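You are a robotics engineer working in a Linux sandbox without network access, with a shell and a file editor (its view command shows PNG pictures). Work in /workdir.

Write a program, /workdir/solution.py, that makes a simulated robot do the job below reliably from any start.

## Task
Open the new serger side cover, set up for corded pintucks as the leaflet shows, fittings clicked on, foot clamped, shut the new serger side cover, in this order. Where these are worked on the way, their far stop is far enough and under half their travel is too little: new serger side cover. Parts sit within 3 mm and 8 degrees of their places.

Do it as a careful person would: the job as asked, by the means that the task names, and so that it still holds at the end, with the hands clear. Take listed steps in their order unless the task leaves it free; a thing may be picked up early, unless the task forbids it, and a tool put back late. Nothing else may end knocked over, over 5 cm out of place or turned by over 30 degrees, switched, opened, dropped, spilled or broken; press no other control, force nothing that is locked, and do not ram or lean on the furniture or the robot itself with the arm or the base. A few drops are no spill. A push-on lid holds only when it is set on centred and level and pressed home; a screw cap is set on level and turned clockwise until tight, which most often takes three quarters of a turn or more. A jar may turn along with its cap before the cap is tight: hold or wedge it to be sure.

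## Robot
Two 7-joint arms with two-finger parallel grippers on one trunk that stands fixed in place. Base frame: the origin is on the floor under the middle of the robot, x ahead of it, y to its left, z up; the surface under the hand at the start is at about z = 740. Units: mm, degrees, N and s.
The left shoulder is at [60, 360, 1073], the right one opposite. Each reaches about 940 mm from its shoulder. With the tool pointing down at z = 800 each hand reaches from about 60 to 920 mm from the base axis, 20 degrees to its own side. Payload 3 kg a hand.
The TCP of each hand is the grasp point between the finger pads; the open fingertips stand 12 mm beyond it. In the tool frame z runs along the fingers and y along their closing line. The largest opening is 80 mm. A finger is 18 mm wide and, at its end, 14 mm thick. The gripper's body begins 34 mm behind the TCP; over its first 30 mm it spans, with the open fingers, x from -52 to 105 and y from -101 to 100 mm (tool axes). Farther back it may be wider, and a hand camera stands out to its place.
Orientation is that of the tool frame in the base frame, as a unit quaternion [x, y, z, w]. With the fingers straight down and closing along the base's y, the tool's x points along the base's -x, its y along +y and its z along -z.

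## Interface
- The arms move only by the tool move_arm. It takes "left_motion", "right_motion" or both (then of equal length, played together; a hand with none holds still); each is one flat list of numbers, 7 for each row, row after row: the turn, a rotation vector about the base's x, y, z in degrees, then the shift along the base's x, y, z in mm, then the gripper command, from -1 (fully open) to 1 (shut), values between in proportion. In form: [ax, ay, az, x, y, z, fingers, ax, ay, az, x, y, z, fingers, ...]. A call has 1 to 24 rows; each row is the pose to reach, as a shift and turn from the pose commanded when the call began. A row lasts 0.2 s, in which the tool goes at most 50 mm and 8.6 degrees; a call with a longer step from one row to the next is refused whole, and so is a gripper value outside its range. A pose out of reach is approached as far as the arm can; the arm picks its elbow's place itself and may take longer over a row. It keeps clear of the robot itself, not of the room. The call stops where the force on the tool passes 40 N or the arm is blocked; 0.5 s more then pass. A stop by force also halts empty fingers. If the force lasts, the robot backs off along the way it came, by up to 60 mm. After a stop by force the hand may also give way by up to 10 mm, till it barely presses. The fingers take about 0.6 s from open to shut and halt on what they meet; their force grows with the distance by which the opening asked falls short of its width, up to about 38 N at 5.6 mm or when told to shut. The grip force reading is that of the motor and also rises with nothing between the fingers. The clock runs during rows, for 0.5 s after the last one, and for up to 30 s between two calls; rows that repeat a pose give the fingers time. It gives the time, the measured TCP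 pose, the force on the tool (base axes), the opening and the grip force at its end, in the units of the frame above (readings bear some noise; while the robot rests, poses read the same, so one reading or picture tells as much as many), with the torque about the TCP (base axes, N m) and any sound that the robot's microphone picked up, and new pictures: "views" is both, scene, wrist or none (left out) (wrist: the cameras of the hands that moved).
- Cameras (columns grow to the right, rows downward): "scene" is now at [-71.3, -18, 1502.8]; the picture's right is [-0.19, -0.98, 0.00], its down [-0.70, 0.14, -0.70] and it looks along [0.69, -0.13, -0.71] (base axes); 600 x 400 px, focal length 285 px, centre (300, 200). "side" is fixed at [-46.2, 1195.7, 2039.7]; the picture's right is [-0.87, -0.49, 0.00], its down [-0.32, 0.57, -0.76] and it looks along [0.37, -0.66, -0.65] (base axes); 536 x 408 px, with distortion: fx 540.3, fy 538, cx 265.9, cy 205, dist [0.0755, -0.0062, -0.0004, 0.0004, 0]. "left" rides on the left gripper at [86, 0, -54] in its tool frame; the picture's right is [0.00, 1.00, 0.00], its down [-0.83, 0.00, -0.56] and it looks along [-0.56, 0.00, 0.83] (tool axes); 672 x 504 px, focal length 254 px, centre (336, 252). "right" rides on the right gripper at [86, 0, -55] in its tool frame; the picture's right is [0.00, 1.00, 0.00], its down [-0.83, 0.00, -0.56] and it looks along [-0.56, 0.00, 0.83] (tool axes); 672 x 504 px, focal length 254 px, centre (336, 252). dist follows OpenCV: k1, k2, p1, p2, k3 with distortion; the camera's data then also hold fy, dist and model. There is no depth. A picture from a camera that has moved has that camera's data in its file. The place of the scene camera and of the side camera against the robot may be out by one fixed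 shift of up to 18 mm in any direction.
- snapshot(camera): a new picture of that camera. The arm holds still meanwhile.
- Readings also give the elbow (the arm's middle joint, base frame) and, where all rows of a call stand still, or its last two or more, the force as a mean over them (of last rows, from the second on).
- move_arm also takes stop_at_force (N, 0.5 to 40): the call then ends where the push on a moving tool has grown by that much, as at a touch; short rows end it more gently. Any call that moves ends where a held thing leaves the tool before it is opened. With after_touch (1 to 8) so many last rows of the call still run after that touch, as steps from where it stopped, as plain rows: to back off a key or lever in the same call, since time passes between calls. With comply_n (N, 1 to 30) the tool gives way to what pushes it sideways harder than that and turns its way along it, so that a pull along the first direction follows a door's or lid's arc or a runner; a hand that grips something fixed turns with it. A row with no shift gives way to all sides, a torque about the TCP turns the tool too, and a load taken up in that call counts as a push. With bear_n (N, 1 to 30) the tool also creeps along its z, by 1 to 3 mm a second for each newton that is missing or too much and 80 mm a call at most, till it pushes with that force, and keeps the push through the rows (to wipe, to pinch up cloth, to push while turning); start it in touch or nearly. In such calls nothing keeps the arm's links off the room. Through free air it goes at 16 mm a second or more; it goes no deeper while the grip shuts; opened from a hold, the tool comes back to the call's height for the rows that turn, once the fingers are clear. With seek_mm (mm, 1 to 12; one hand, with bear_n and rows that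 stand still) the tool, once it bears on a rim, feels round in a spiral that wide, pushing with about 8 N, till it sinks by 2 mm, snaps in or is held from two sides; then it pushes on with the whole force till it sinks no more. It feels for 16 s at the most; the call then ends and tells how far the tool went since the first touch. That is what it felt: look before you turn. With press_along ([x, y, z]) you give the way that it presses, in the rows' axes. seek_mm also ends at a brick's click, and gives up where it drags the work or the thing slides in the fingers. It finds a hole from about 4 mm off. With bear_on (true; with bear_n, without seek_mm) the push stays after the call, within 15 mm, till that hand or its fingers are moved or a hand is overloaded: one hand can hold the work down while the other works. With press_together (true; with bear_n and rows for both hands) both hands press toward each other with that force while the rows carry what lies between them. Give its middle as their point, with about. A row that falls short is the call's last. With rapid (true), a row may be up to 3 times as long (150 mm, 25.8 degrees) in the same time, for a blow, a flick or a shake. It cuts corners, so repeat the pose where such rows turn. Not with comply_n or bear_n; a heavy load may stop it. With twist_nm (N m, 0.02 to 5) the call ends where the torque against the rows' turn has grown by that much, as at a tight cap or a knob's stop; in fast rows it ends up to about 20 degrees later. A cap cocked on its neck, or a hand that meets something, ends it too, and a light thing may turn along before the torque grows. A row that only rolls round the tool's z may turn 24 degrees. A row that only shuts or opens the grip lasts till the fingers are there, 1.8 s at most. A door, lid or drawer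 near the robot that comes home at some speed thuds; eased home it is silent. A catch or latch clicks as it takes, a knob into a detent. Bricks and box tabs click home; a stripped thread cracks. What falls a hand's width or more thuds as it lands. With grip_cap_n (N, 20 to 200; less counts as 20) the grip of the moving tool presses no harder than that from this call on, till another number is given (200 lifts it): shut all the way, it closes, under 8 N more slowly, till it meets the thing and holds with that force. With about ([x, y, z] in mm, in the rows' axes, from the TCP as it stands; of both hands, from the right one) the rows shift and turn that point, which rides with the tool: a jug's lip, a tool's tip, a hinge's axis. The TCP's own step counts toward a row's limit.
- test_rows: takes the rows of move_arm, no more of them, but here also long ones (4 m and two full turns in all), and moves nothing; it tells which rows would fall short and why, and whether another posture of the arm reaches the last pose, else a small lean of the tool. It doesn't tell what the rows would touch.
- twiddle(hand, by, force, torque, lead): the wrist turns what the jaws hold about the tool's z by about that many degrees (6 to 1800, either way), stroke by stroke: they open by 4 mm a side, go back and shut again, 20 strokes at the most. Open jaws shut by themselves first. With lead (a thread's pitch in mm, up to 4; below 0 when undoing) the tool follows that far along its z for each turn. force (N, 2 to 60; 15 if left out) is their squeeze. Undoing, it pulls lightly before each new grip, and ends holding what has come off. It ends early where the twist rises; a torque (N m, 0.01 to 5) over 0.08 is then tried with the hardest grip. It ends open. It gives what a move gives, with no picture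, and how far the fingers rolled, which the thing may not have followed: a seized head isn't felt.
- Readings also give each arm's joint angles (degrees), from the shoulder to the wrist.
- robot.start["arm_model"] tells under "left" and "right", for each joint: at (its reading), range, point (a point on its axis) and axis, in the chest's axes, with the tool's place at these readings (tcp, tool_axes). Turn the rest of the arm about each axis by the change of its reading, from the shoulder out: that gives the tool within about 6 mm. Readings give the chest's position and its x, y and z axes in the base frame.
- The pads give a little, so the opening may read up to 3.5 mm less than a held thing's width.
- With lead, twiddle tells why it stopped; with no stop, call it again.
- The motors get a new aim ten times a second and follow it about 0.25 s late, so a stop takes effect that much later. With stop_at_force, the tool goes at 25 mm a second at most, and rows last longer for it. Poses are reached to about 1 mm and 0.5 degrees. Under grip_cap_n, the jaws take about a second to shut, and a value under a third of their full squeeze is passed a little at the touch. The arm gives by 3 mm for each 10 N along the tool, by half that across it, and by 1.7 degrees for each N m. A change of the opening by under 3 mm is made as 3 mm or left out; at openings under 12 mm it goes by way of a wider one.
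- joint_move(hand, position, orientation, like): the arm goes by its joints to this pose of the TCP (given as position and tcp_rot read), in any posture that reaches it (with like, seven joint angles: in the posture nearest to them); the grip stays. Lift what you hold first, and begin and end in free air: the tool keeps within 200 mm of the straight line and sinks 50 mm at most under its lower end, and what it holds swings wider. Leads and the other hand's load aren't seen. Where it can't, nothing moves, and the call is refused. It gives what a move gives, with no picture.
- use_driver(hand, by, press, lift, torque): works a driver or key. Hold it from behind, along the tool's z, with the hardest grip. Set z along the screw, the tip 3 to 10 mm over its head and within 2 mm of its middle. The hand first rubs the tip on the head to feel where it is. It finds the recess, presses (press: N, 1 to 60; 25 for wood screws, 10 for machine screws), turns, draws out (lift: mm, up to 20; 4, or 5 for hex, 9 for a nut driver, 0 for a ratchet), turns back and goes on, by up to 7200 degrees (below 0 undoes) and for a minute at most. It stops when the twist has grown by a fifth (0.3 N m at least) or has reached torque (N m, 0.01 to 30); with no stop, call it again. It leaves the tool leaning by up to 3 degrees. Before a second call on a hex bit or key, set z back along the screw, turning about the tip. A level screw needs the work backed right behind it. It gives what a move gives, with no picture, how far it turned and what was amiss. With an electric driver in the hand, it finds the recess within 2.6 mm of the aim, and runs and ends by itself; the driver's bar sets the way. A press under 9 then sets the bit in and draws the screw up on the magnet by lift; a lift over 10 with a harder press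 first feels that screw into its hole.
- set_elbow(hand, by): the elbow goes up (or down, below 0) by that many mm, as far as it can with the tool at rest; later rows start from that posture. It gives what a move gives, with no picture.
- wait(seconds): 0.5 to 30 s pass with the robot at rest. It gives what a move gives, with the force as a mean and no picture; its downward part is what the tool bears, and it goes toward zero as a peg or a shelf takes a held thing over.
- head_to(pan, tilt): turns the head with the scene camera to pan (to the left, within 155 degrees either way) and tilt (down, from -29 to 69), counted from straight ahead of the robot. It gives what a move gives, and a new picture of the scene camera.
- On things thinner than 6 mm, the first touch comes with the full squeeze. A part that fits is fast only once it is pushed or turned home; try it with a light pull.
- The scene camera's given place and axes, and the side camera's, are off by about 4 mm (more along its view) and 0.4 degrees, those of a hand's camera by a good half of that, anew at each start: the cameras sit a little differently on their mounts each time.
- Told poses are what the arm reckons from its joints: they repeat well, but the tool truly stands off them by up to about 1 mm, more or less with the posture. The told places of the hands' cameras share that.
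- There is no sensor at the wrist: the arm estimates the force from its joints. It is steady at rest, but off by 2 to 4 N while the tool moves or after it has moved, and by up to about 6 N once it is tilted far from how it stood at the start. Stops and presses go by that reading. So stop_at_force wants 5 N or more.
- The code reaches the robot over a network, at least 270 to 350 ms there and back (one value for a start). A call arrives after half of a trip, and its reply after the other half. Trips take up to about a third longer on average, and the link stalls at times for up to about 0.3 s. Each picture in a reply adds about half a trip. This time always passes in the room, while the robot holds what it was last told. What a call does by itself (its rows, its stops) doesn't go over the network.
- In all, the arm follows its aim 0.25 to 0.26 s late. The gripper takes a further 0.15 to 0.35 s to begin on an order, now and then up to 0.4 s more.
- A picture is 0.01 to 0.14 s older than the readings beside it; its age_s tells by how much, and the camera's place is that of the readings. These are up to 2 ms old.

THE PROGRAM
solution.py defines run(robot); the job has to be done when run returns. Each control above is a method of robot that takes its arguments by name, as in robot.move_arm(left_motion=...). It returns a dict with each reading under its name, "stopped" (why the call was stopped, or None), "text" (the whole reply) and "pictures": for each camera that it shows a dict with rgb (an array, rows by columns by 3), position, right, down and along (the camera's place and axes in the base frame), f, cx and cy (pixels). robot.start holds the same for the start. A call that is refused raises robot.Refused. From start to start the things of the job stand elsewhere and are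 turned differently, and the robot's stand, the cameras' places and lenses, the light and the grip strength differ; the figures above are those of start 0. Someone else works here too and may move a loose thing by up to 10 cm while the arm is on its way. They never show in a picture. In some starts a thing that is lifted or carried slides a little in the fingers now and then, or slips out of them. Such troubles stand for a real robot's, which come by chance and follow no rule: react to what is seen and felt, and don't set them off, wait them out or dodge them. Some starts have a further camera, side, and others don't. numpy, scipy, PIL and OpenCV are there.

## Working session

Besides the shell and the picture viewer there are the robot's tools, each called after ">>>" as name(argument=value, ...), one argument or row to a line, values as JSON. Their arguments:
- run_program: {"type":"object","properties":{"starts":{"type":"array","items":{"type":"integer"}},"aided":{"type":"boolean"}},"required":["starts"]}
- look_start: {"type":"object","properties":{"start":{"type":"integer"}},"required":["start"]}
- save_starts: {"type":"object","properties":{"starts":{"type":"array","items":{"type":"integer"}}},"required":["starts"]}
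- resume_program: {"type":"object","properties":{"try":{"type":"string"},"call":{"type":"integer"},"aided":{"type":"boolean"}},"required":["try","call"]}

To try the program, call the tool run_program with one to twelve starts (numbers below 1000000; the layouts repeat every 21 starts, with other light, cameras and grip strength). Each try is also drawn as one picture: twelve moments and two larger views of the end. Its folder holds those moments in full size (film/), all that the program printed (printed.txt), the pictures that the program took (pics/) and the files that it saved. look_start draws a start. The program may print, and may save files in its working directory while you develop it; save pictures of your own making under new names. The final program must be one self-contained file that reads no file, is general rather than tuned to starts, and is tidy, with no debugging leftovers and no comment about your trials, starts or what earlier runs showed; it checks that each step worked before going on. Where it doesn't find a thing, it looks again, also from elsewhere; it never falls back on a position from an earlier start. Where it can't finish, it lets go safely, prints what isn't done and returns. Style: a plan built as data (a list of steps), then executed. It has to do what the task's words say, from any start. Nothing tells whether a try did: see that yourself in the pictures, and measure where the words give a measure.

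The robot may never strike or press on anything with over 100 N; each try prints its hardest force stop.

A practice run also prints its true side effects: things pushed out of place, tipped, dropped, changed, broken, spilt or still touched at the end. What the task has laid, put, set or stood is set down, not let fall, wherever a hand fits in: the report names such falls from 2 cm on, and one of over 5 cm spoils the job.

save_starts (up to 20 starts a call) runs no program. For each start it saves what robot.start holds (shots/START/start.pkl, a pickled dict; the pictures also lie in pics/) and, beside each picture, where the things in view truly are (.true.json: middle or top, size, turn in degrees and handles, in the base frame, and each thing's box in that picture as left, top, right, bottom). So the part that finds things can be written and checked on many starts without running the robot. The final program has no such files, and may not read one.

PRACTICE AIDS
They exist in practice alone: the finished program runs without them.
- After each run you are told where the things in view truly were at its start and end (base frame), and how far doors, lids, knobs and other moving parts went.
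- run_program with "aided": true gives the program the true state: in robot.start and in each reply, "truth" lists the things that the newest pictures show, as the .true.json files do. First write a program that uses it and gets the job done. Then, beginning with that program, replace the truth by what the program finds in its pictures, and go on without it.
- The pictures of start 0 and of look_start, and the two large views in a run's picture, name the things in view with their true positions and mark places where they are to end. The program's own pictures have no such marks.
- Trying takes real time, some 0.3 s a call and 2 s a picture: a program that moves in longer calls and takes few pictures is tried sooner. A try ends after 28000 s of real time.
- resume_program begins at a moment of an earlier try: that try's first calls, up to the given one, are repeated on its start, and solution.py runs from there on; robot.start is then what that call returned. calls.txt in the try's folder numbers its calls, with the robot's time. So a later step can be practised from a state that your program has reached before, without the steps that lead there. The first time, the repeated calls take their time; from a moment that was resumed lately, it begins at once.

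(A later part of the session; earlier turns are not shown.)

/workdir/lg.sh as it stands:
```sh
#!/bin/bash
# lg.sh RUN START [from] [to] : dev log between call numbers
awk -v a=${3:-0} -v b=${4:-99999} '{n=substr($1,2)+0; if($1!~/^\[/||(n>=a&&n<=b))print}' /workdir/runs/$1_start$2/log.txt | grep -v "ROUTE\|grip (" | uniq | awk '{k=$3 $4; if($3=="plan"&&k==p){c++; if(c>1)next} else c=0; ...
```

```bash
cd /workdir && ./lg.sh 054 134 270 305; echo; N=40 ./lg.sh 054 134 500 560; cat devtail.py | head -90
```

```text
[270 t534]   look right [152.7, -258.5, 1037.3] az -100 tilt 10 gap 38.6
[270 t534]   measure follow_up holder 1 True [152.4, -258.1, 949.0] yaw -120.0 lean 0 by [-0.8, 0.4, 0.0] [0.91]
[270 t534] ##### done: put a cone holder on the middle pin
[270 t534]   move holder 2 right tilt 10 10 az 55 215 room 12 12 [0.0, 0.0, 160.0] pin 0 [153.0, -186.7, 949.0] yaw -165.0 lean 0 offset 0.0 [0.0, 0.0, 0.0] 0s
[276 t546]   look right [-113.9, -356.6, 923.6] az 55 tilt 10 gap 38.6
[278 t549]   look right [-114.5, -357.0, 828.6] az 55 tilt 10 gap 38.6
[278 t549]   measure approach holder 2 True [-113.6, -356.0, 740.0] yaw 34.8 lean 0 by [0.2, 0.7, 0.0] [1.0]
[278 t549]   measure approach holder 2 True [-113.5, -356.0, 740.0] yaw 34.8 lean 0 by [0.1, 0.1, 0.0] [1.0, 1.0]
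[281 t555]   touch short 0.4 [-113.7, -356.1, 773.1]
[282 t557]   HOLD holder 2 27.2
[287 t571]   carried 83 top 1137
[288 t572]   look right [153.2, -186.8, 1053.2] az 215 tilt 10 gap 27.2
[291 t580]   call move_arm right [153.5, -187.2, 989.0] F [0.8, 1.2, -0.6] gap 25.8 [] stopped in row 18 (right hand): the forc 
[292 t581]   call move_arm right [153.6, -186.6, 988.8] F [0.5, 1.8, -0.9] gap 25.8 [] stopped in row 3 (right hand): the force 
[292 t581]   touch short 9.7 [153.6, -186.6, 988.8]
[292 t581]   set_down height 6.7
[293 t591]   call move_arm right [154.1, -186.3, 988.8] F [-1.1, -0.5, 1.1] gap 25.8 [] stopped in row 2 (right hand): it sank a ['the right tool went since the first touch: [0.1, 
[293 t591]   feel_in height 6.7
[294 t593] ##### trouble: put a cone holder on the left pin: the holder 2 doesn't go down on its pin
[299 t606]   carried 146 top 1203
[300 t608]   carried 2 top 798
[301 t609]   look right [-200.7, -520.2, 798.0] az 60 tilt 10 gap 25.8
[301 t609]   SLID in hand [-0.9, -0.1, 6.7] [0.1, -1.0, -0.0]
[304 t615]   call move_arm right [-200.4, -520.9, 779.8] F [-1.9, 0.4, -1.8] gap 25.8 [] stopped in row 10 (right hand): the forc 
[304 t615]   touch short 4.3 [-200.4, -520.9, 779.8]
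[304 t615]   set_down height 0.3

[500 t1026]   call move_arm right [94.8, -342.2, 1284.4] F [-3.0, 0.5, 2.2] gap 8.0 [] stopped in row 11 (right hand): the forc 
[501 t1028]   call move_arm right [94.6, -342.1, 1283.1] F [-2.2, 2.6, -0.8] gap 8.0 ['heard: snap'] stopped in row 4 (right hand): the force 
[502 t1030]   call move_arm right [94.7, -342.1, 1283.1] F [-3.4, 1.5, 0.7] gap 8.0 [] stopped in row 3 (right hand): the force 
[502 t1030]   touch short 6.8 [94.7, -342.1, 1283.1]
[502 t1030]   set_down height -0.2
[505 t1034]   look right [85.5, -396.2, 1282.8] az 5 tilt -175 gap 26.0
[505 t1034]   measure follow_up bar True [98.0, -278.8, 1109.0] yaw 90.0 lean 0 by [0.0, 0.0, 0.0] [0.5]
[505 t1034] ##### done: stand the thread bar in the mast
[511 t1047]   look right [23.2, -224.6, 1398.6] az 10 tilt 30 gap 79.6
[514 t1052]   look right [74.3, -371.5, 1363.9] az -80 tilt -30 gap 79.6
[514 t1052]   measure spot bar True [97.5, -278.8, 1108.7] yaw 90.0 lean 0 by [-0.4, -0.2, -0.3] [0.86, 0.97]
[514 t1052] ##### done: turn the bar's long arm to the left
[523 t1073]   call move_arm right [93.0, -278.8, 1301.4] F [-0.2, -3.1, 0.0] gap 0.0 [] stopped in row 10 (right hand): the forc 
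[524 t1076]   call move_arm right [94.5, -278.8, 1301.2] F [0.1, -2.1, -1.1] gap 0.0 [] stopped in row 8 (right hand): the force 
[524 t1076]   touch short 5.9 [94.5, -278.8, 1301.2]
[535 t1092]   press False [90.6, -278.5, 1301.3]
[543 t1107]   look right [22.9, -224.8, 1398.5] az 10 tilt 30 gap 80.0
[546 t1112]   look right [73.5, -372.0, 1363.8] az -80 tilt -30 gap 80.0
[546 t1112]   measure spot bar True [97.4, -278.8, 1108.4] yaw 90.0 lean 0 by [-0.1, -0.0, -0.3] [0.88, 0.94]
[546 t1112] ##### trouble: click the bar home: the thread bar hasn't snapped in
[555 t1132]   call move_arm right [93.3, -279.7, 1301.4] F [-1.0, -1.4, 0.6] gap 0.0 [] stopped in row 9 (right hand): the force 
[556 t1134]   call move_arm right [93.2, -279.1, 1301.3] F [-1.0, -2.6, -0.9] gap 0.0 [] stopped in row 8 (right hand): the force 
[556 t1134]   touch short 6.3 [93.2, -279.1, 1301.3]


# ---- dev logging
import pickle as _pickle, time as _time, traceback as _tb, builtins as _b
_LOG=open('log.txt','w');_VIEWS=[];_S={'n':0,'job':None}
def _r(x,n=1): return np.round(np.asarray(x,float),n).tolist()
def _log(*a):
    j=_S['job'];_b.print(f"[{_S['n']} t{j.rig.reply.get('time',0):.0f}]" if j else '',*a,file=_LOG,flush=True)
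def print(*a):
    _log('#####',*a)
    if not str(a[0]).startswith('done'): _b.print(f"[{_S['n']}]",*a)
    import sys
    e=sys.exc_info()[1]
    if e is not None and not isinstance(e,Trouble): _b.print('BUG',_tb.format_exc()[-500:]);_log('BUG',_tb.format_exc())
def tilt_of(R): return math.degrees(math.atan2(-R[2, 0], -R[2, 2]))
Hand.azimuth=lambda self,R: self.middle + wrapped(heading(R[:, 1]) - 90.0 - self.middle)
def _loc(p):
    F=_S['job'].bench.serger
    return _r(F.local(p) if F else p)
def _pp(P):
    if P is None: return None
    F=_S['job'].bench.serger
    return f"{_loc(P.p)} yaw {wrapped(P.yaw-(F.yaw if F else 0)):.1f} lean {math.degrees(math.acos(np.clip(P.R[2,2],-1,1))):.0f}"
def _wrap(cls,name,post):
    f=getattr(cls,name)
    def g(self,*a,**k):
        t=_time.process_time();out=f(self,*a,**k);post(self,out,_time.process_time()-t,*a,**k);return out
    setattr(cls,name,g)
_call=Rig.call
def _c(self,control,**k):
    n=len(self.sounds);_S['n']+=1
    try: out=_call(self,control,**k)
    except Trouble as t:
        h=self.left if k.get('hand')=='left' else self.right;_log('  REFUSED',str(t)[:70],_r(h.pose.p,0),_r(h.joints,0),_r(k.get('position',0),0),_r(k.get('like',0),0));raise
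    if self.halt or len(self.sounds)>n or control not in('move_arm','joint_move') or 'seek_mm' in k:
        h=self.left if 'left_motion' in k or k.get('hand')=='left' else self.right
        _log('  call',control,h.side,_loc(h.pose.p),'F',_r(h.force),'gap',h.gap,self.sounds[n:],(self.halt or '')[:(220 if '40 N' in (self.halt or '') else 40)],[l for l in out['text'].splitlines() if l.split(':')[0].split('_')[0].split()[0] not in('left','right','time','chest','head','stopped','heard')][:3] if 'seek_mm' in k else '')
    return out
Rig.call=_c
def _look(h,v,t):
    _VIEWS.append(dict(n=_S['n'],side=h.side,tool=(h.pose.p,h.pose.R),gap=h.gap,truth=h.rig.reply.get('truth')));_log('  look',h.side,_loc(h.pose.p),f'az {h.azimuth(h.pose.R):.0f} tilt {tilt_of(h.pose.R):.0f} gap {h.gap}')
_wrap(Hand,'look',_look)
_wrap(Hand,'touch',lambda h,o,t,*a,**k:_log('  touch short',_r(o),_loc(h.pose.p)))
_wrap(Hand,'press',lambda h,o,t,*a,**k:_log('  press',o,_loc(h.pose.p)))
_wrap(Hand,'grip',lambda h,o,t,*a,**k:_log('  grip',a,h.gap))
_wrap(Hand,'plan',lambda h,o,t,s,g,*a,**k:(o is None or t>2) and _log('  plan',h.side,_loc(g.p),f'az {h.azimuth(g.R):.0f} tilt {tilt_of(g.R):.0f}',o and (len(o),sum(x[2]>FREE for x in o)),f'{t:.1f}s',_r(h.joints,0)))
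_wrap(Worker,'set_down',lambda w,o,t,*a,**k:_log('  set_down height',_r(o)))
_wrap(Worker,'feel_in',lambda w,o,t,*a,**k:_log('  feel_in height',_r(o)))
_wrap(Bench,'find',lambda b,o,t,p,*a,**k:_log('  find',p.name,o,_pp(p.pose),f'{t:.1f}s'))
_wrap(Bench,'find_serger',lambda b,o,t,*a,**k:_log('  serger',b.serger and (_r(b.serger.p),_r(b.serger.yaw,2))))
_meas=Bench.measure
def _m(b,p,views,*a,**k):
    before=p.pose;o=_meas(b,p,views,*a,**k)
    import sys
    if sys._getframe(1).f_code.co_name!='review' or not o: _log('  measure',sys._getframe(1).f_code.co_name,p.name,o,_pp(p.pose),'by',_r(p.pose.p-before.p),_r(fit(views,p.kind.shape,p.pose,(0,)*6,reaches=(2,))[1],2))
    return o
Bench.measure=_m
_chk=Hold.check
def _ck(h):
    s=h.pose;o=_chk(h);_VIEWS[-1]['hold']=(h.part.name,s.p,s.R)
    if h.pose is not s: _log('  SLID in hand',_r(h.pose.p-s.p),_r(rotation_vector(h.pose.R@s.R.T)))
    return o
Hold.check=_ck
_wrap(Job,'see_at_plate',lambda j,o,t,h,p:_log('  at plate',p.name,_r(o.p),_r(o.yaw)))
_wrap(Bench,'find_plate',lambda b,o,t,v:_log('  plate',_pp(b.plate)))
def _tl(R): return round(math.copysign(math.degrees(math.acos(-R[2,2])),tilt_of(R)))
_wrap(Chooser,'next_leg',lambda c,o,t,*a:_log('  move',o.part.name,o.take.hand.side,'tilt',_tl(o.take.pose.R),_tl(o.leave.pose.R),'az',round(o.take.hand.azimuth(o.take.pose.R)),round(o.take.hand.azimuth(o.leave.pose.R)),'room',round(o.take.score),round(o.leave.score),_r(o.take.loaded[0],0),o.leave.spot.ground[0],_pp(o.leave.place),'offset',_r(o.leave.spot.offset.p[2]),_r(rotation_vector(o.leave.spot.offset.R),0),f'{t:.0f}s'))
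_wrap(Bench,'candidates',lambda b,o,t,p,v,pl,f=False:f and _log('  candidates',p.name,len(v),[_pp(x) for x in o[:4]],f'{t:.0f}s'))
_wrap(Hand,'take_route',lambda h,o,t,s,r:len(h.load) and _log('  carried',len(r),'top',round(max(x.pose.p[2] for x in r))))
_play=Hand.play
def _p(h,poses,**k):
    q0=h.joints;q=h.chain.follow(poses,q0);q=q[0,-1] if len(q) else None
    o=_play(h,poses,**k)
    if o and (q is None or np.abs(q-h.joints).max()>4): _log('  JOINTS',h.side,len(poses),_r(q0,0),'->',_r(h.joints,0),'model',q is not None and _r(q,0))
    return o
Hand.play=_p
_wrap(Hand,'take_route',lambda h,o,t,s,r:np.abs(h.joints-r[-1].posture).max()>4 and _log('  ROUTE END',h.side,_r(h.joints,0),'planned',_r(r[-1].posture,0)))
_hi=Hold.__init__
def _hin(h,*a): _hi(h,*a);_log('  HOLD',h.part.name,h.gap)
Hold.__init__=_hin
import zlib as _z, base64 as _b64
_RESUME=None
def _flat(x):
    if isinstance(x,Pose): return ('POSE',x.p.tolist(),x.R.tolist())
    if isinstance(x,Part): return ('PART',x.name)
    if isinstance(x,Hand): return ('HAND',x.side)
    if isinstance(x,dict): return {k:_flat(v) for k,v in x.items()}
    if type(x) in (list,tuple): return type(x)(_flat(v) for v in x)
    return x
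def _unflat(x,j):
```

```bash
cd /workdir && grep -n "40 N" runs/054_start134/log.txt | cut -c1-330; grep -n "40 N" runs/054_start*/log.txt | cut -c1-120; N=30 ./lg.sh 054 134 490 503; sed -n 90,140p devtail.py; cat src/i_stance.py
```

```text
405:[662 t1324]   call move_arm right [89.9, -278.0, 1301.0] F [0.9, -0.8, 2.2] gap 9.3 [] stopped in row 3 (right hand): the force on the tool passed its limit at 40 N (the readings are from after the stop); the commanded pose is now the measured one 
runs/054_start134/log.txt:405:[662 t1324]   call move_arm right [89.9, -278.0, 1301.0] F [0.9, -0.8, 2.2] gap 9.3 [] sto
runs/054_start145/log.txt:119:[226 t464]   plan left [-113.9, -122.4, 901.2] az 68 tilt 40 None 0.1s [53.0, 14.0, 8.0, 1
[492 t1013]   carried 150 top 1340
[493 t1014]   look right [97.9, -343.7, 1338.3] az 5 tilt -175 gap 8.0
[493 t1014]   SLID in hand [0.1, -0.0, -0.4] [0.0, 0.0, 0.0]
[496 t1019]   look right [97.2, -343.5, 1326.4] az -85 tilt -85 gap 8.0
[499 t1023]   call move_arm right [94.9, -342.6, 1314.3] F [-2.5, 1.9, 0.0] gap 8.0 [] stopped in row 5 (right hand): the force 
[500 t1026]   call move_arm right [94.8, -342.2, 1284.4] F [-3.0, 0.5, 2.2] gap 8.0 [] stopped in row 11 (right hand): the forc 
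[501 t1028]   call move_arm right [94.6, -342.1, 1283.1] F [-2.2, 2.6, -0.8] gap 8.0 ['heard: snap'] stopped in row 4 (right hand): the force 
[502 t1030]   call move_arm right [94.7, -342.1, 1283.1] F [-3.4, 1.5, 0.7] gap 8.0 [] stopped in row 3 (right hand): the force 
[502 t1030]   touch short 6.8 [94.7, -342.1, 1283.1]
[502 t1030]   set_down height -0.2
def _unflat(x,j):
    if type(x) is tuple and x and type(x[0]) is str and x[0] in('POSE','PART','HAND'): return Pose(*x[1:]) if x[0]=='POSE' else j.parts[x[1]] if x[0]=='PART' else getattr(j,x[1])
    if isinstance(x,dict): return {k:_unflat(v,j) for k,v in x.items()}
    if type(x) in (list,tuple): return type(x)(_unflat(v,j) for v in x)
    return x
_rel=Relief.__init__
def _ri(s,cells,heights): _rel(s,cells,heights);s.heights=heights
Relief.__init__=_ri
def _save(j,title):
    b=j.bench;pick=lambda o,*no:_flat({k:v for k,v in vars(o).items() if k not in no})
    st=dict(n=_S['n'],title=title,bench=pick(b,'parts','clutter','bare'),bare=None if b.bare is None else np.uint8(np.minimum(b.bare,255)),heights=b.clutter and np.int16(b.clutter[0].heights),
            parts={k:pick(p,'kind') for k,p in j.parts.items()},hands={h.side:_flat(dict(correction=h.correction,opening=h.opening,aim=h.aim,load=h.load)) for h in (j.left,j.right)},
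            first=[(v.hand.side,_flat(v.pose)) for v in j.first_views],hold=j.hold and {**pick(j.hold,'back'),'back':()},model={k:j.rig.robot.start.get(k) for k in('arm_model','chest position','chest axes')})
    open(f"state_{_S['n']}.b64",'w').write(_b64.b64encode(_z.compress(_pickle.dumps(st))).decode())
def _restore(j,st):
    vars(j.bench).update(_unflat(st['bench'],j));j.bench.bare=None if st['bare'] is None else st['bare']*1.0
    if len(st['heights']): j.bench.clutter=[Relief(grid(*REACH,10),st['heights']*1.0)]
    for k,v in st['parts'].items(): vars(j.parts[k]).update(_unflat(v,j))
    for k,v in st['hands'].items(): vars(getattr(j,k)).update(_unflat(v,j))
    if st['hold']: j.hold=Hold.__new__(Hold);vars(j.hold).update(_unflat(st['hold'],j))
    _S['n']=st['n']
_co=carry_out
def carry_out(job,title,*a):
    if _RESUME and not _S.get('on') and title!=_RESUME['title']: return True
    _S['on']=True;_S['title']=title;_save(job,title);return _co(job,title,*a)
_rec=Job.recover
def _rc(j,*a): _save(j,_S.get('title'));return _rec(j,*a)
Job.recover=_rc
_init=Job.__init__
def _i(self,robot):
    if _RESUME: robot.start.update({k:v for k,v in _RESUME['model'].items() if k not in robot.start})
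    _init(self,robot);_S['job']=self
    if _RESUME: _restore(self,_RESUME)
Job.__init__=_i
_run=run
def run(robot):
    try: _run(robot)
    except Exception: _b.print(_tb.format_exc()[-900:]);_log(_tb.format_exc())
    j=_S['job'];F=j.bench.serger
    _pickle.dump(dict(views=_VIEWS,corr={h.side:(h.correction.p,h.correction.R) for h in (j.left,j.right)},serger=F and (F.p,F.R)),open('views.pkl','wb'))
    _b.print('calls',_S['n'],'cpu',round(_time.process_time()))


# ---------------------------------------------------------------- choosing how to carry a part

ROOMY, GOOD, TIGHT = 12.0, 6.0, 1.0
BED_CORNER = (-102, -156, BED)
LEFT_SIDE, RIGHT_SIDE = [(-260, 120), (260, 420), (-60, 220)], [(-320, -700), (260, -200), (-80, -470)]
Stance = collections.namedtuple("Stance", "score hand spot grasp place pose loaded empty")
Stance.__doc__ = "A hand at a spot: the part's place, the tool's pose, and its ways off with and without the part."
Leg = collections.namedtuple("Leg", "merit part take leave")
NO_LEG = Leg(-np.inf, None, None, None)


class Chooser:
    """Finds the roomiest way to carry a part, as the bench stands now. With a whim, it may choose another."""

    def __init__(self, bench, hands, whim=0.0):
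        self.bench, self.hands, self.whim = bench, hands, whim
        self.solids, self.named = functools.cache(bench.solids), functools.cache(bench.named)
        for method in (self.grasps, self.stance, self.ways_off, self.table_places):
            setattr(self, method.__name__, functools.cache(method))

    def grasps(self, part, spot, rough):
        """The grasps that suit a part as it rests, with the fingers no lower than the floor."""
        pose, kind = spot.poses[0], part.kind
        return [grasp.altered(dip * pose.R[2], self.whim * CHANCE.random())
                for grasp in (kind.pinches(pose.R) if rough else kind.grasps if pose.upright else kind.fall_grasps)
                if (dip := grasp.dip(pose, spot.floor(kind))) < 13]

    def ways_off(self, part, spot):
        """Rows of shifts that free a part, the plainest first: straight up, or first aside along the table."""
        if spot.ground != ("table",):
            return [[spot.rise * Z]]
        balls, solids = carried(part.kind.balls, spot.poses[0]), self.solids(part.name, *spot.ground)
        ways = []
        for aside in [0 * Z, *rings((20, 4), (45, 4), (80, 4), (130, 4), count=12)]:
            way = [aside, aside + spot.rise * Z][not aside.any():]
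            room = clearance(solids, swept(balls, shifts_along(way)), ROOMY)
            if room.min() > min(room[0], GOOD) - 1:
                ways.append((min(room[-3:].min(), GOOD) - 0.03 * np.linalg.norm(aside), way))
        return [way for _, way in sorted(ways, key=lambda pair: -pair[0])]

    @staticmethod
    def ways_clear(part, tool, opening, up):
        """The ways, up or back, by which the open hand gets clear of a part, each with the room for its palm."""
        for way in (55 * up, -55 * tool.R[:, 2]):
            bodies = swept(carried(hand_balls(opening), tool), shifts_along([way]))
            if clearance(part.kind.body, bodies).min() > 0.5:
                yield 2 * clearance(part.kind.body, bodies[:, :len(PALM)]).min(), way

    def stance(self, hand, part, spot, grasp):
        """The roomiest stance that an arm can take at a spot with a grasp, or None."""
        up, drop = spot.poses[0].R[2], grasp.dip(spot.poses[0] @ spot.offset, spot.floor(part.kind))
        tool = (spot.offset @ grasp).shifted(drop * up)
        places = sorted((place for place in spot.poses if hand.chain.spare(place @ tool) > 2),
                        key=lambda place: abs(wrapped(heading(place.R @ tool.R[:, 1]) - 90 - hand.middle)))
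        if not places or drop > 10:
            return None
        solids, ground = self.solids(part.name, *spot.ground), self.named(*spot.ground)
        own, poses = hand_balls(grasp.opening), [place @ tool for place in places]
        bodies = np.array([carried(own, pose) for pose in poses])
        bounds = np.min([clearance(solids, bodies, ROOMY), 2 * clearance(ground, bodies[:, :len(PALM)], ROOMY),
                         [hand.chain.spare(pose) for pose in poses]], axis=0) - drop / 3
        best, least = None, TIGHT
        outs = list(self.ways_clear(part, tool, grasp.opening, up)) if bounds.max() > least else []
        for k in np.argsort(-bounds.round(), kind="stable") if outs else ():
            if bounds[k] < least + 0.5:
                break

            def roomiest(ways):
                found = (0.0, None)
                for limit, way in ways:
                    room = min(clearance(solids, swept(bodies[k], shifts_along(way)), ROOMY).min(), limit, bounds[k],
                               hand.chain.spare(poses[k].shifted(way[-1])))
                    found = (room, way) if room > found[0] else found
                    if room > bounds[k] - 2:
                        break
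                return found
            score, empty = roomiest((limit, [places[k].R @ way]) for limit, way in outs)
            if score > least:
                ahead = poses[k].R[:, 2] * (1, 1, 0)
                score, loaded = roomiest((score, way) for n, way in enumerate(self.ways_off(part, spot))
                                         if n < 4 or unit(way[0]) @ ahead < -0.9 * np.linalg.norm(ahead))
            if score > least:
                way = [poses[k].shifted(by) for by in (*empty, 0 * Z, *loaded)]
                score = min(score, hand.arm_room(solids + ground, way))
            if score > least:
                best, least = Stance(score, hand, spot, grasp, places[k], poses[k], loaded, empty[0]), score
        return best

    def leg(self, part, source, spots_for, least=-np.inf, rough=False):
        """The best single carry from the source to one of the spots that a function gives for each grasp."""
        enough = ROOMY - 1 if part.kind.is_round and source.poses[0].upright else GOOD
        best, options = NO_LEG._replace(merit=least), []
        for hand in self.hands:
            across = abs(source.poses[0].p[1] - hand.home.p[1])
            options += [(grasp.cost + spot.cost + max(0.0, across - 500) / 100, across, hand, grasp, spot)
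                        for grasp in self.grasps(part, source, rough) for spot in spots_for(grasp)]
        for cost, _, hand, grasp, spot in sorted(options, key=lambda option: option[:2]):
            if best.merit >= enough - cost:
                break
            take = self.stance(hand, part, source, grasp)
            leave = take and take.score - cost > best.merit and self.stance(hand, part, spot, grasp)
            if leave and leave.score - cost > best.merit:
                best = Leg(min(take.score, leave.score) - cost, part, take, leave)
        return best if best.part else NO_LEG

    def table_places(self, part):
        """A free place on the table beside the serger, away from a part: on its side, or on both if it is on top."""
        away, (_, v, z) = [Post(part.middle() - 100 * Z, 200, 60)], self.bench.serger.local(part.middle())
        sides = [LEFT_SIDE, RIGHT_SIDE][::1 if v > -100 else -1][:1 + (z > BED)]
        return [self.bench.free_places(*side, away)[0] for side in sides]

    def stops(self, part, R, step=15):
        """Spots where a part can be put down on its way, turned so: on the bed's corner and on the table."""
        kind, stops = part.kind, []
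        for point, ground in [(self.bench.serger.at(BED_CORNER), "bed")] * (kind is not BAR) + [
                (place, "table") for place in self.table_places(part)]:
            poses = all_round(kind.resting(R, point), point, step)
            rooms = clearance(self.solids(part.name, ground), [carried(kind.balls, pose) for pose in poses])
            if rooms.max() > GOOD and np.linalg.norm(part.middle() - point) > 60:
                stops.append(Spot([pose for pose, room in zip(poses, rooms) if room > GOOD], (ground,), 25))
        return stops

    def way_stops(self, part):
        """Stops that leave a part standing or lying as it is; one for each yaw, where that matters."""
        for R in [np.eye(3)] if part.pose.upright and part.kind is not BAR else part.kind.falls:
            if part.kind.any_yaw(R):
                yield from self.stops(part, R)
            else:
                for stop in self.stops(part, R, 45):
                    yield from (Spot([pose], stop.ground, stop.rise) for pose in stop.poses)

    def direct(self, part, source, targets, least):
        """The best single carry to a target or, for a fallen part, to where it stands again."""
        if source.poses[0].upright or part.kind is BAR:
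            return self.leg(part, source, lambda grasp: targets, least)
        stops = self.stops(part, np.eye(3))

        def leaning(grasp):
            axis = unit(np.cross(Z, grasp.R[:, 2]) + 1e-6 * grasp.R[:, 1])
            tilt, most = math.degrees(math.acos(-grasp.R[2, 2])), np.hypot(*axis[:2] * part.kind.steady) + 0.1
            for lean in {0, *(vec(0.4, 0.7, 1) * most // 10 * 10)}:
                if tilt - lean < 105:
                    cost = 4 * lean / most + max(0, tilt - lean - 65) / 12
                    yield from (stop.leaning(part.kind.resting(turn(axis, lean), 0 * Z), cost) for stop in stops)
        return self.leg(part, source, leaning, least)

    def first_leg(self, parts, targets):
        """The first leg of the best way to bring one of the parts on, directly or by way of a stop."""
        sources, best = {part: self.bench.spot_of(part) for part in parts}, NO_LEG
        for part, source in sources.items():
            best = max(best, self.direct(part, source, targets, best.merit), key=lambda leg: leg.merit)
        for part, source in sources.items():
            for stop in self.way_stops(part) if source.rise else ():
                if best.merit >= GOOD - 2 - 3 * (not part.pose.upright):
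                    return best
                leg = self.leg(part, source, lambda grasp: [stop], best.merit + 2)
                if leg.part and (onward := self.direct(part, stop, targets, best.merit + 2)).part:
                    best = leg._replace(merit=min(leg.merit, onward.merit) - 1.5)
        return best

    def next_leg(self, parts, targets):
        """The next carry on the way of one of the parts to a target; it may only make room, or pull it clear."""
        parts = [part for part in parts if part.located().pose.upright] or parts[:1]
        leg = self.first_leg(parts, targets)
        room, part = leg.take.score if leg.part else 0.0, leg.part or parts[0]
        near = {other: np.linalg.norm(other.middle() - part.middle()) for other in self.bench.parts.values()
                if other.loose and other.kind.is_round and other.pose and other not in parts}
        neighbours = [other for other in sorted(near, key=near.get)[:4] if near[other] < 250]
        for group in [[other] for other in neighbours] + [neighbours] if room < GOOD / 2 and neighbours else ():
            freed = Chooser(self.bench.lacking(group), self.hands).first_leg(parts, targets)
            for other in group if freed.part and freed.take.score > room + 2 else ():
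                aside = self.aside(other, part)
                if aside.merit > 0:
                    return aside
        if room < 2 * TIGHT:
            stops = self.stops(part, part.pose.R)[::-1]
            clear = self.leg(part, self.bench.spot_of(part), lambda grasp: stops, rough=True)
            leg = clear if clear.part and clear.take.score > room else leg
        if leg.part is None:
            raise Trouble(f"no hand can bring the {part.name} to its place")
        return leg

    def aside(self, part, other):
        """The best carry of a part to a free place on the table, away from another one."""
        places = self.bench.free_places(*RIGHT_SIDE, [Post(other.pose.p, 100, 130)])[:4]
        spots = [Spot(all_round(part.kind.resting(part.pose.R, place), place, 15), ("table",), 160) for place in places]
        return self.leg(part, self.bench.spot_of(part), lambda grasp: spots)

    def ways_down(self, hand, part, grasp):
        """The stances in which a hand can put down what it holds: standing, or else lying."""
        for R in [np.eye(3)] * (part.kind is not BAR) + part.kind.falls:
            yield from filter(None, (self.stance(hand, part, stop, grasp) for stop in self.stops(part, R)[::-1]))
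```

```bash
cd /workdir && cat runs/0[3-5]*/log.txt | grep -o "heard: [^']*" | sort | uniq -c; grep -n "candidates\|body\|trouble" runs/054_start129/log.txt | cut -c1-260 | head -20; grep serger runs/054_start129/log.txt | head -2
```

```text
    139 heard: click
      1 heard: pop
    201 heard: snap
     56 heard: thud
     13 heard: thud, thud
      1 heard: thud, thud, thud
      1 heard: thud, thud, thud, thud
39:[55 t133] ##### trouble: lay the foot ready on the needle plate: what was gripped has slipped out of the fingers
62:[84 t183]   candidates foot 11 ['[30.0, 153.7, 749.3] yaw 120.2 lean 90', '[-370.1, 362.5, 740.0] yaw 132.5 lean 0', '[-75.1, -67.1, 863.0] yaw -178.9 lean 180', '[-311.6, -307.2, 748.0] yaw 156.4 lean 180'] 12s
65:[96 t220]   candidates foot 2 [] 5s
79:[102 t236] ##### trouble: lay the foot ready on the needle plate: the left hand was stopped: left hand out of reach, approached as far as the arm can: row 3 (row 3: the arm would meet the robot's body; short by 12.0 mm and 2.0 degrees)
92:[106 t242] ##### trouble: lay the foot ready on the needle plate: the left hand was stopped: left hand out of reach, approached as far as the arm can: row 1 (row 1: the arm would meet the robot's body; short by 10.0 mm and 2.0 degrees)
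105:[110 t248] ##### trouble: lay the foot ready on the needle plate: the left hand was stopped: left hand out of reach, approached as far as the arm can: row 1 (row 1: the arm would meet the robot's body; short by 10.0 mm and 2.0 degrees)
118:[114 t253] ##### trouble: lay the foot ready on the needle plate: the left hand was stopped: left hand out of reach, approached as far as the arm can: row 1 (row 1: the arm would meet the robot's body; short by 10.0 mm and 2.0 degrees)
131:[118 t259] ##### trouble: lay the foot ready on the needle plate: the left hand was stopped: left hand out of reach, approached as far as the arm can: row 1 (row 1: the arm would meet the robot's body; short by 10.0 mm and 2.0 degrees)
144:[122 t265] ##### trouble: lay the foot ready on the needle plate: the left hand was stopped: left hand out of reach, approached as far as the arm can: row 1 (row 1: the arm would meet the robot's body; short by 10.0 mm and 2.0 degrees)
157:[126 t270] ##### trouble: lay the foot ready on the needle plate: the left hand was stopped: left hand out of reach, approached as far as the arm can: row 1 (row 1: the arm would meet the robot's body; short by 10.0 mm and 2.0 degrees)
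[30 t52]   serger ([467.6, 120.2, 0.0], 19.97)
```

```bash
cd /workdir && cat t_state.py t_run.py t_choose.py rs.sh t_lint.py; sed -n 1,60p src/b_body.py
```

```text
"""job=state('041_start12',30): offline job from a saved state"""
import sys,os,glob
sys.path.insert(0,'/workdir');os.chdir('/workdir')
from t_run import *
import built,pickle,zlib,base64
def state(run,n):
    s=int(run.split('start')[1]);st=pickle.loads(zlib.decompress(base64.b64decode(open(f'runs/{run}/state_{n}.b64').read())))
    j=Job(Fake(s%21))
    def un(x):
        if type(x) is tuple and x and type(x[0]) is str and x[0] in('POSE','PART','HAND'): return Pose(*x[1:]) if x[0]=='POSE' else j.parts[x[1]] if x[0]=='PART' else getattr(j,x[1])
        if isinstance(x,dict): return {k:un(v) for k,v in x.items()}
        if type(x) in (list,tuple): return type(x)(un(v) for v in x)
        return x
    vars(j.bench).update(un(st['bench']));j.bench.bare=None if st['bare'] is None else st['bare']*1.0
    if len(st['heights']): j.bench.clutter=[Relief(grid(*REACH,10),st['heights']*1.0)];j.bench.clutter[0].heights=st['heights']
    for k,v in st['parts'].items(): vars(j.parts[k]).update(un(v))
    for h in (j.left,j.right):
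        h.correction=un(st['hands'][h.side]['correction']);h.pose=h.aim=h.home;h.joints=h.rest
    return j
def worst(b,balls,*without):
    return sorted((round(float(clearance(v,balls,60.)),1),k) for k,v in b.things().items() if k not in without and v)[:3]
from t_fit import *
def load(run):
    """views of a full dev run, keyed by call number"""
    import re
    d=[x for x in glob.glob(f'/workdir/runs/{run}*') if os.path.isdir(x)][0]
    s=int(d.split('start')[1]);rig=Rig(Fake(s%21))
    P=pickle.load(open(d+'/views.pkl','rb'))
    for h in (rig.left,rig.right): h.correction=Pose(*P['corr'][h.side])
    fs=sorted(glob.glob(d+'/pics/*_left.png')+glob.glob(d+'/pics/*_right.png'),key=lambda f:int(os.path.basename(f).split('_')[0]))[2:]
    assert len(fs)==len(P['views']),(len(fs),len(P['views']))
    class L(dict):
        def __missing__(self,n):
            k=[i for i,v in enumerate(P['views']) if v['n']==n][0];v=P['views'][k]
            self[n]=load_view(rig,fs[k],v['gap'],Pose(*v['tool']));self[n].truth=v.get('truth');self[n].name=str(n);return self[n]
    V=L();V.ns=[v['n'] for v in P['views']]
    return rig,V,(Pose(*P['serger']) if P['serger'] else None),s
from t_fit import *
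import time,built
from t_state import state,worst
def run_of(s): return sorted(glob.glob(f'runs/0[34]*_start{s}/state_*.b64'),key=lambda f:(f[5:8] not in('042','039','036','037'),f[5:8],-int(f.split('_')[-1][:-4])))
def bench_of(s):
    fs=run_of(s);last=fs[-1].split('/')[1];ns=sorted(int(f.split('_')[-1][:-4]) for f in fs if f.split('/')[1]==last)
    b=next(b for b in (state(last,n).bench for n in ns[1:]) if b.clutter)
    for k,p in truth(s):
        if k in('foot',) and b.parts[k].pose is None: b.parts[k].pose=p
    return b
H=('holder 1','holder 2','holder 3')
JOBS=[(('foot',),None,FOOT_READY),(('guide',),None,GUIDE_READY),(H,1,DECK),(H,0,DECK),(H,2,DECK),(('yellow cone',),1,DECK+4),(('orange cone',),0,DECK+4),(('blue cone',),2,DECK+4),(('reel',),3,DECK),(('cap',),3,DECK+36),(('bar',),None,None)]
def targets(b,names,pin,h):
    if pin is not None:
        seat=b.seat(pin,h);return [seat]+[seat.raised(8),seat.raised(17)]*(names==H)
    if h is not None: return [Spot([b.serger@h],('bed','cover top'),12)]
    return [Spot([b.serger@level(*MAST,MAST_TOP-35,90+a)],('mast',),55,0.03*abs(a)) for a in range(-180,180,20)]
def tl(R): return math.copysign(math.degrees(math.acos(-R[2,2])),tilt_of(R))
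def told(leg):
    _,p,a,c=leg;o=c.spot.offset
    return ("~"*int(a.grasp.slack>0)+f"{a.hand.side[0].upper()}{tl(a.pose.R):.0f}"+(f">{tl(c.pose.R):.0f}" if abs(tl(a.pose.R)-tl(c.pose.R))>1 else '')+f"({a.score:.0f}{'s'*(len(a.loaded)>1)},{c.score:.0f})"+(f'^{o.p[2]:.0f}' if o.p[2]>1 and o.R[2,2]>0.9999 else '')+(f'L{math.degrees(math.acos(o.R[2,2])):.0f}' if o.R[2,2]<0.9999 else '')).replace('(12,12)','')
def legs(rig,b,names,pin,h):
    T=targets(b,names,pin,h);out=[];parts=[b.parts[n] for n in names if b.parts[n].loose]
    for rep in range(5):
        try: leg=Chooser(b,(rig.right,rig.left)).next_leg(parts,T)
        except Trouble as t: out.append('!!');break
        leg.part.pose=leg.leave.place;done=leg.leave.spot in T
        out.append(('ASIDE' if leg.part not in parts else '')+told(leg)+('' if done else '@'+leg.leave.spot.ground[0][0]+'u'*(not leg.part.pose.upright))+(f'a{leg.leave.spot.cost/.03:.0f}' if done and h is None else ''))
        if done: leg.part.loose=False;return '+'.join(out)
    parts[0].pose,parts[0].loose=T[0].poses[0],False
    return '+'.join(out)
if __name__=='__main__':
  for s in map(int,sys.argv[1:]):
    rig=Rig(Fake(s));b=bench_of(s);line=[];t0=time.time()
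    for k,job in enumerate(JOBS):
        if k==2: b.cover=55;b.parts['foot'].pose=b.serger@FOOT_SEAT;b.parts['guide'].pose=b.serger@GUIDE_SEAT
        line.append(job[0][0][:3]+':'+legs(rig,b,*job))
    print(s,' '.join(line),f'{time.time()-t0:.0f}s',flush=True)
#!/bin/bash
# rs.sh RUN_startS N [exp.py] : solution.py that resumes the program's state at call N
cd /workdir; (cat src/*.py devtail.py; echo "_RESUME=_pickle.loads(_z.decompress(_b64.b64decode('$(cat runs/$1/state_$2.b64)')))"; [ -n "$3" ] && cat $3) > solution.py; python -m py_compile solution.py && python -m pyflakes solution.py 2>/dev/null | head -5; wc -c solution.py
import ast,glob,re,collections
src=''.join(open(f).read() for f in sorted(glob.glob('/workdir/src/*.py')))
t=ast.parse(src);used=collections.Counter();defs=[]
for n in ast.walk(t):
    if isinstance(n,ast.Name) and isinstance(n.ctx,ast.Load): used[n.id]+=1
    elif isinstance(n,ast.Attribute) and isinstance(n.ctx,ast.Load): used[n.attr]+=1
    elif isinstance(n,(ast.FunctionDef,ast.ClassDef)): defs.append(n.name)
    elif isinstance(n,ast.Name): defs.append(n.id)
    elif isinstance(n,ast.Attribute): defs.append(n.attr)
    elif isinstance(n,ast.alias): defs.append(n.asname or n.name)
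print('unused',sorted({d for d in defs if not used[d] and not d.startswith('_')}))
for f in ast.walk(t):
    if isinstance(f,ast.FunctionDef):
        loads={n.id for n in ast.walk(f) if isinstance(n,ast.Name) and isinstance(n.ctx,ast.Load)}
        st={n.id for n in ast.walk(f) if isinstance(n,ast.Name) and isinstance(n.ctx,ast.Store)}|{a.arg for a in f.args.args}
        u=st-loads-{'_','self'}
        if u: print('local',f.name,u)
for f in sorted(glob.glob('/workdir/src/*.py')):
    for i,l in enumerate(open(f),1):
        if len(l)>121: print(f[13:15],i,len(l)-1,l.strip()[:60])

# ---------------------------------------------------------------- the robot's body

def ball_box(low, high, radius, spacing):
    """Balls (x, y, z, radius) that line a box from inside."""
    axes = [np.linspace(a + radius, b - radius, math.ceil((b - a - 2 * radius) / spacing) + 1)
            for a, b in zip(low, high)]
    grid = np.stack(np.meshgrid(*axes, indexing="ij"), -1).reshape(-1, 3)
    outer = ((grid == grid.min(0)) | (grid == grid.max(0))).any(1)
    return np.c_[grid[outer], np.full(outer.sum(), radius)]


def ball_line(a, b, radius, count):
    centres = np.linspace(a, b, count, axis=-2)
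    return np.concatenate([centres, np.broadcast_to(radius, centres.shape[:-1])[..., None]], -1)


PALM = np.vstack([
    ball_box((-20, -102, -102), (20, 101, -34), 9, 13),
    ball_line((0, 0, -70), (0, 0, -100), (24, 30, 33), 3),
    ball_box((-53, -17, -82), (-28, 17, -43), 5, 9),
    ball_line((28, 0, -95), (84, 0, -70), 7, 7),
    ball_box((74, -14, -83), (111, 14, -47), 8, 11),
    ball_line((0, 0, -148), (0, 0, -240), 46, 5),
    [(34 * math.cos(a), 34 * math.sin(a), -118, 11) for a in np.arange(16) * math.pi / 8],
    ball_line((0, 45, -128), (0, 70, -128), 24, 2),
    ball_line((0, -45, -114), (0, -92, -114), 10, 4)])
FINGER = np.vstack([
    ball_box((-9, 0, -6), (9, 14, 12), 2.5, 6.5),
    ball_line((-5, 14, -10), (-5, 21, -28), 5.5, 3),
    ball_line((5, 14, -10), (5, 21, -28), 5.5, 3)])
PAD_MIDDLE = (0, 0, 3)
HAND_CAMERA = Pose((86, 0, -54), np.array([[0, 1, 0], [-0.827, 0, -0.5622], [-0.5622, 0, 0.827]]).T)


def hand_balls(gap):
    finger = FINGER + (0, gap / 2, 0, 0)
    return np.vstack([PALM, finger, finger * (1, -1, 1, 1)])


def carried(balls, pose):
    return np.c_[pose.at(balls[:, :3]), balls[:, 3]]


def swept(balls, shifts):
    """Sets of balls at each of the shifts; the shifts are counted by the last axis but two."""
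    return balls[..., None, :, :] + np.pad(shifts, [(0, 0)] * (np.ndim(shifts) - 1) + [(0, 1)])[..., None, :]


def shifts_along(way):
    """Shifts at short steps from none through those of the way."""
    return np.vstack([np.linspace(a, b, int(np.linalg.norm(b - a) / 15) + 2) for a, b in zip([0 * Z, *way], way)])


class Chain:
    """Kinematics of one arm. Postures are rows of seven joint angles, and come in stacks."""

    STRAIN = vec(0.3, 0.2, 1.5, 0.0, 0.2, 0.0, 0.05)
    FOLD = 171.0
    SEEDS = np.random.default_rng(0).uniform((-40, 0, -70, 80, -160, 0, -205), (100, 60, 70, 150, 160, 90, 115),
```

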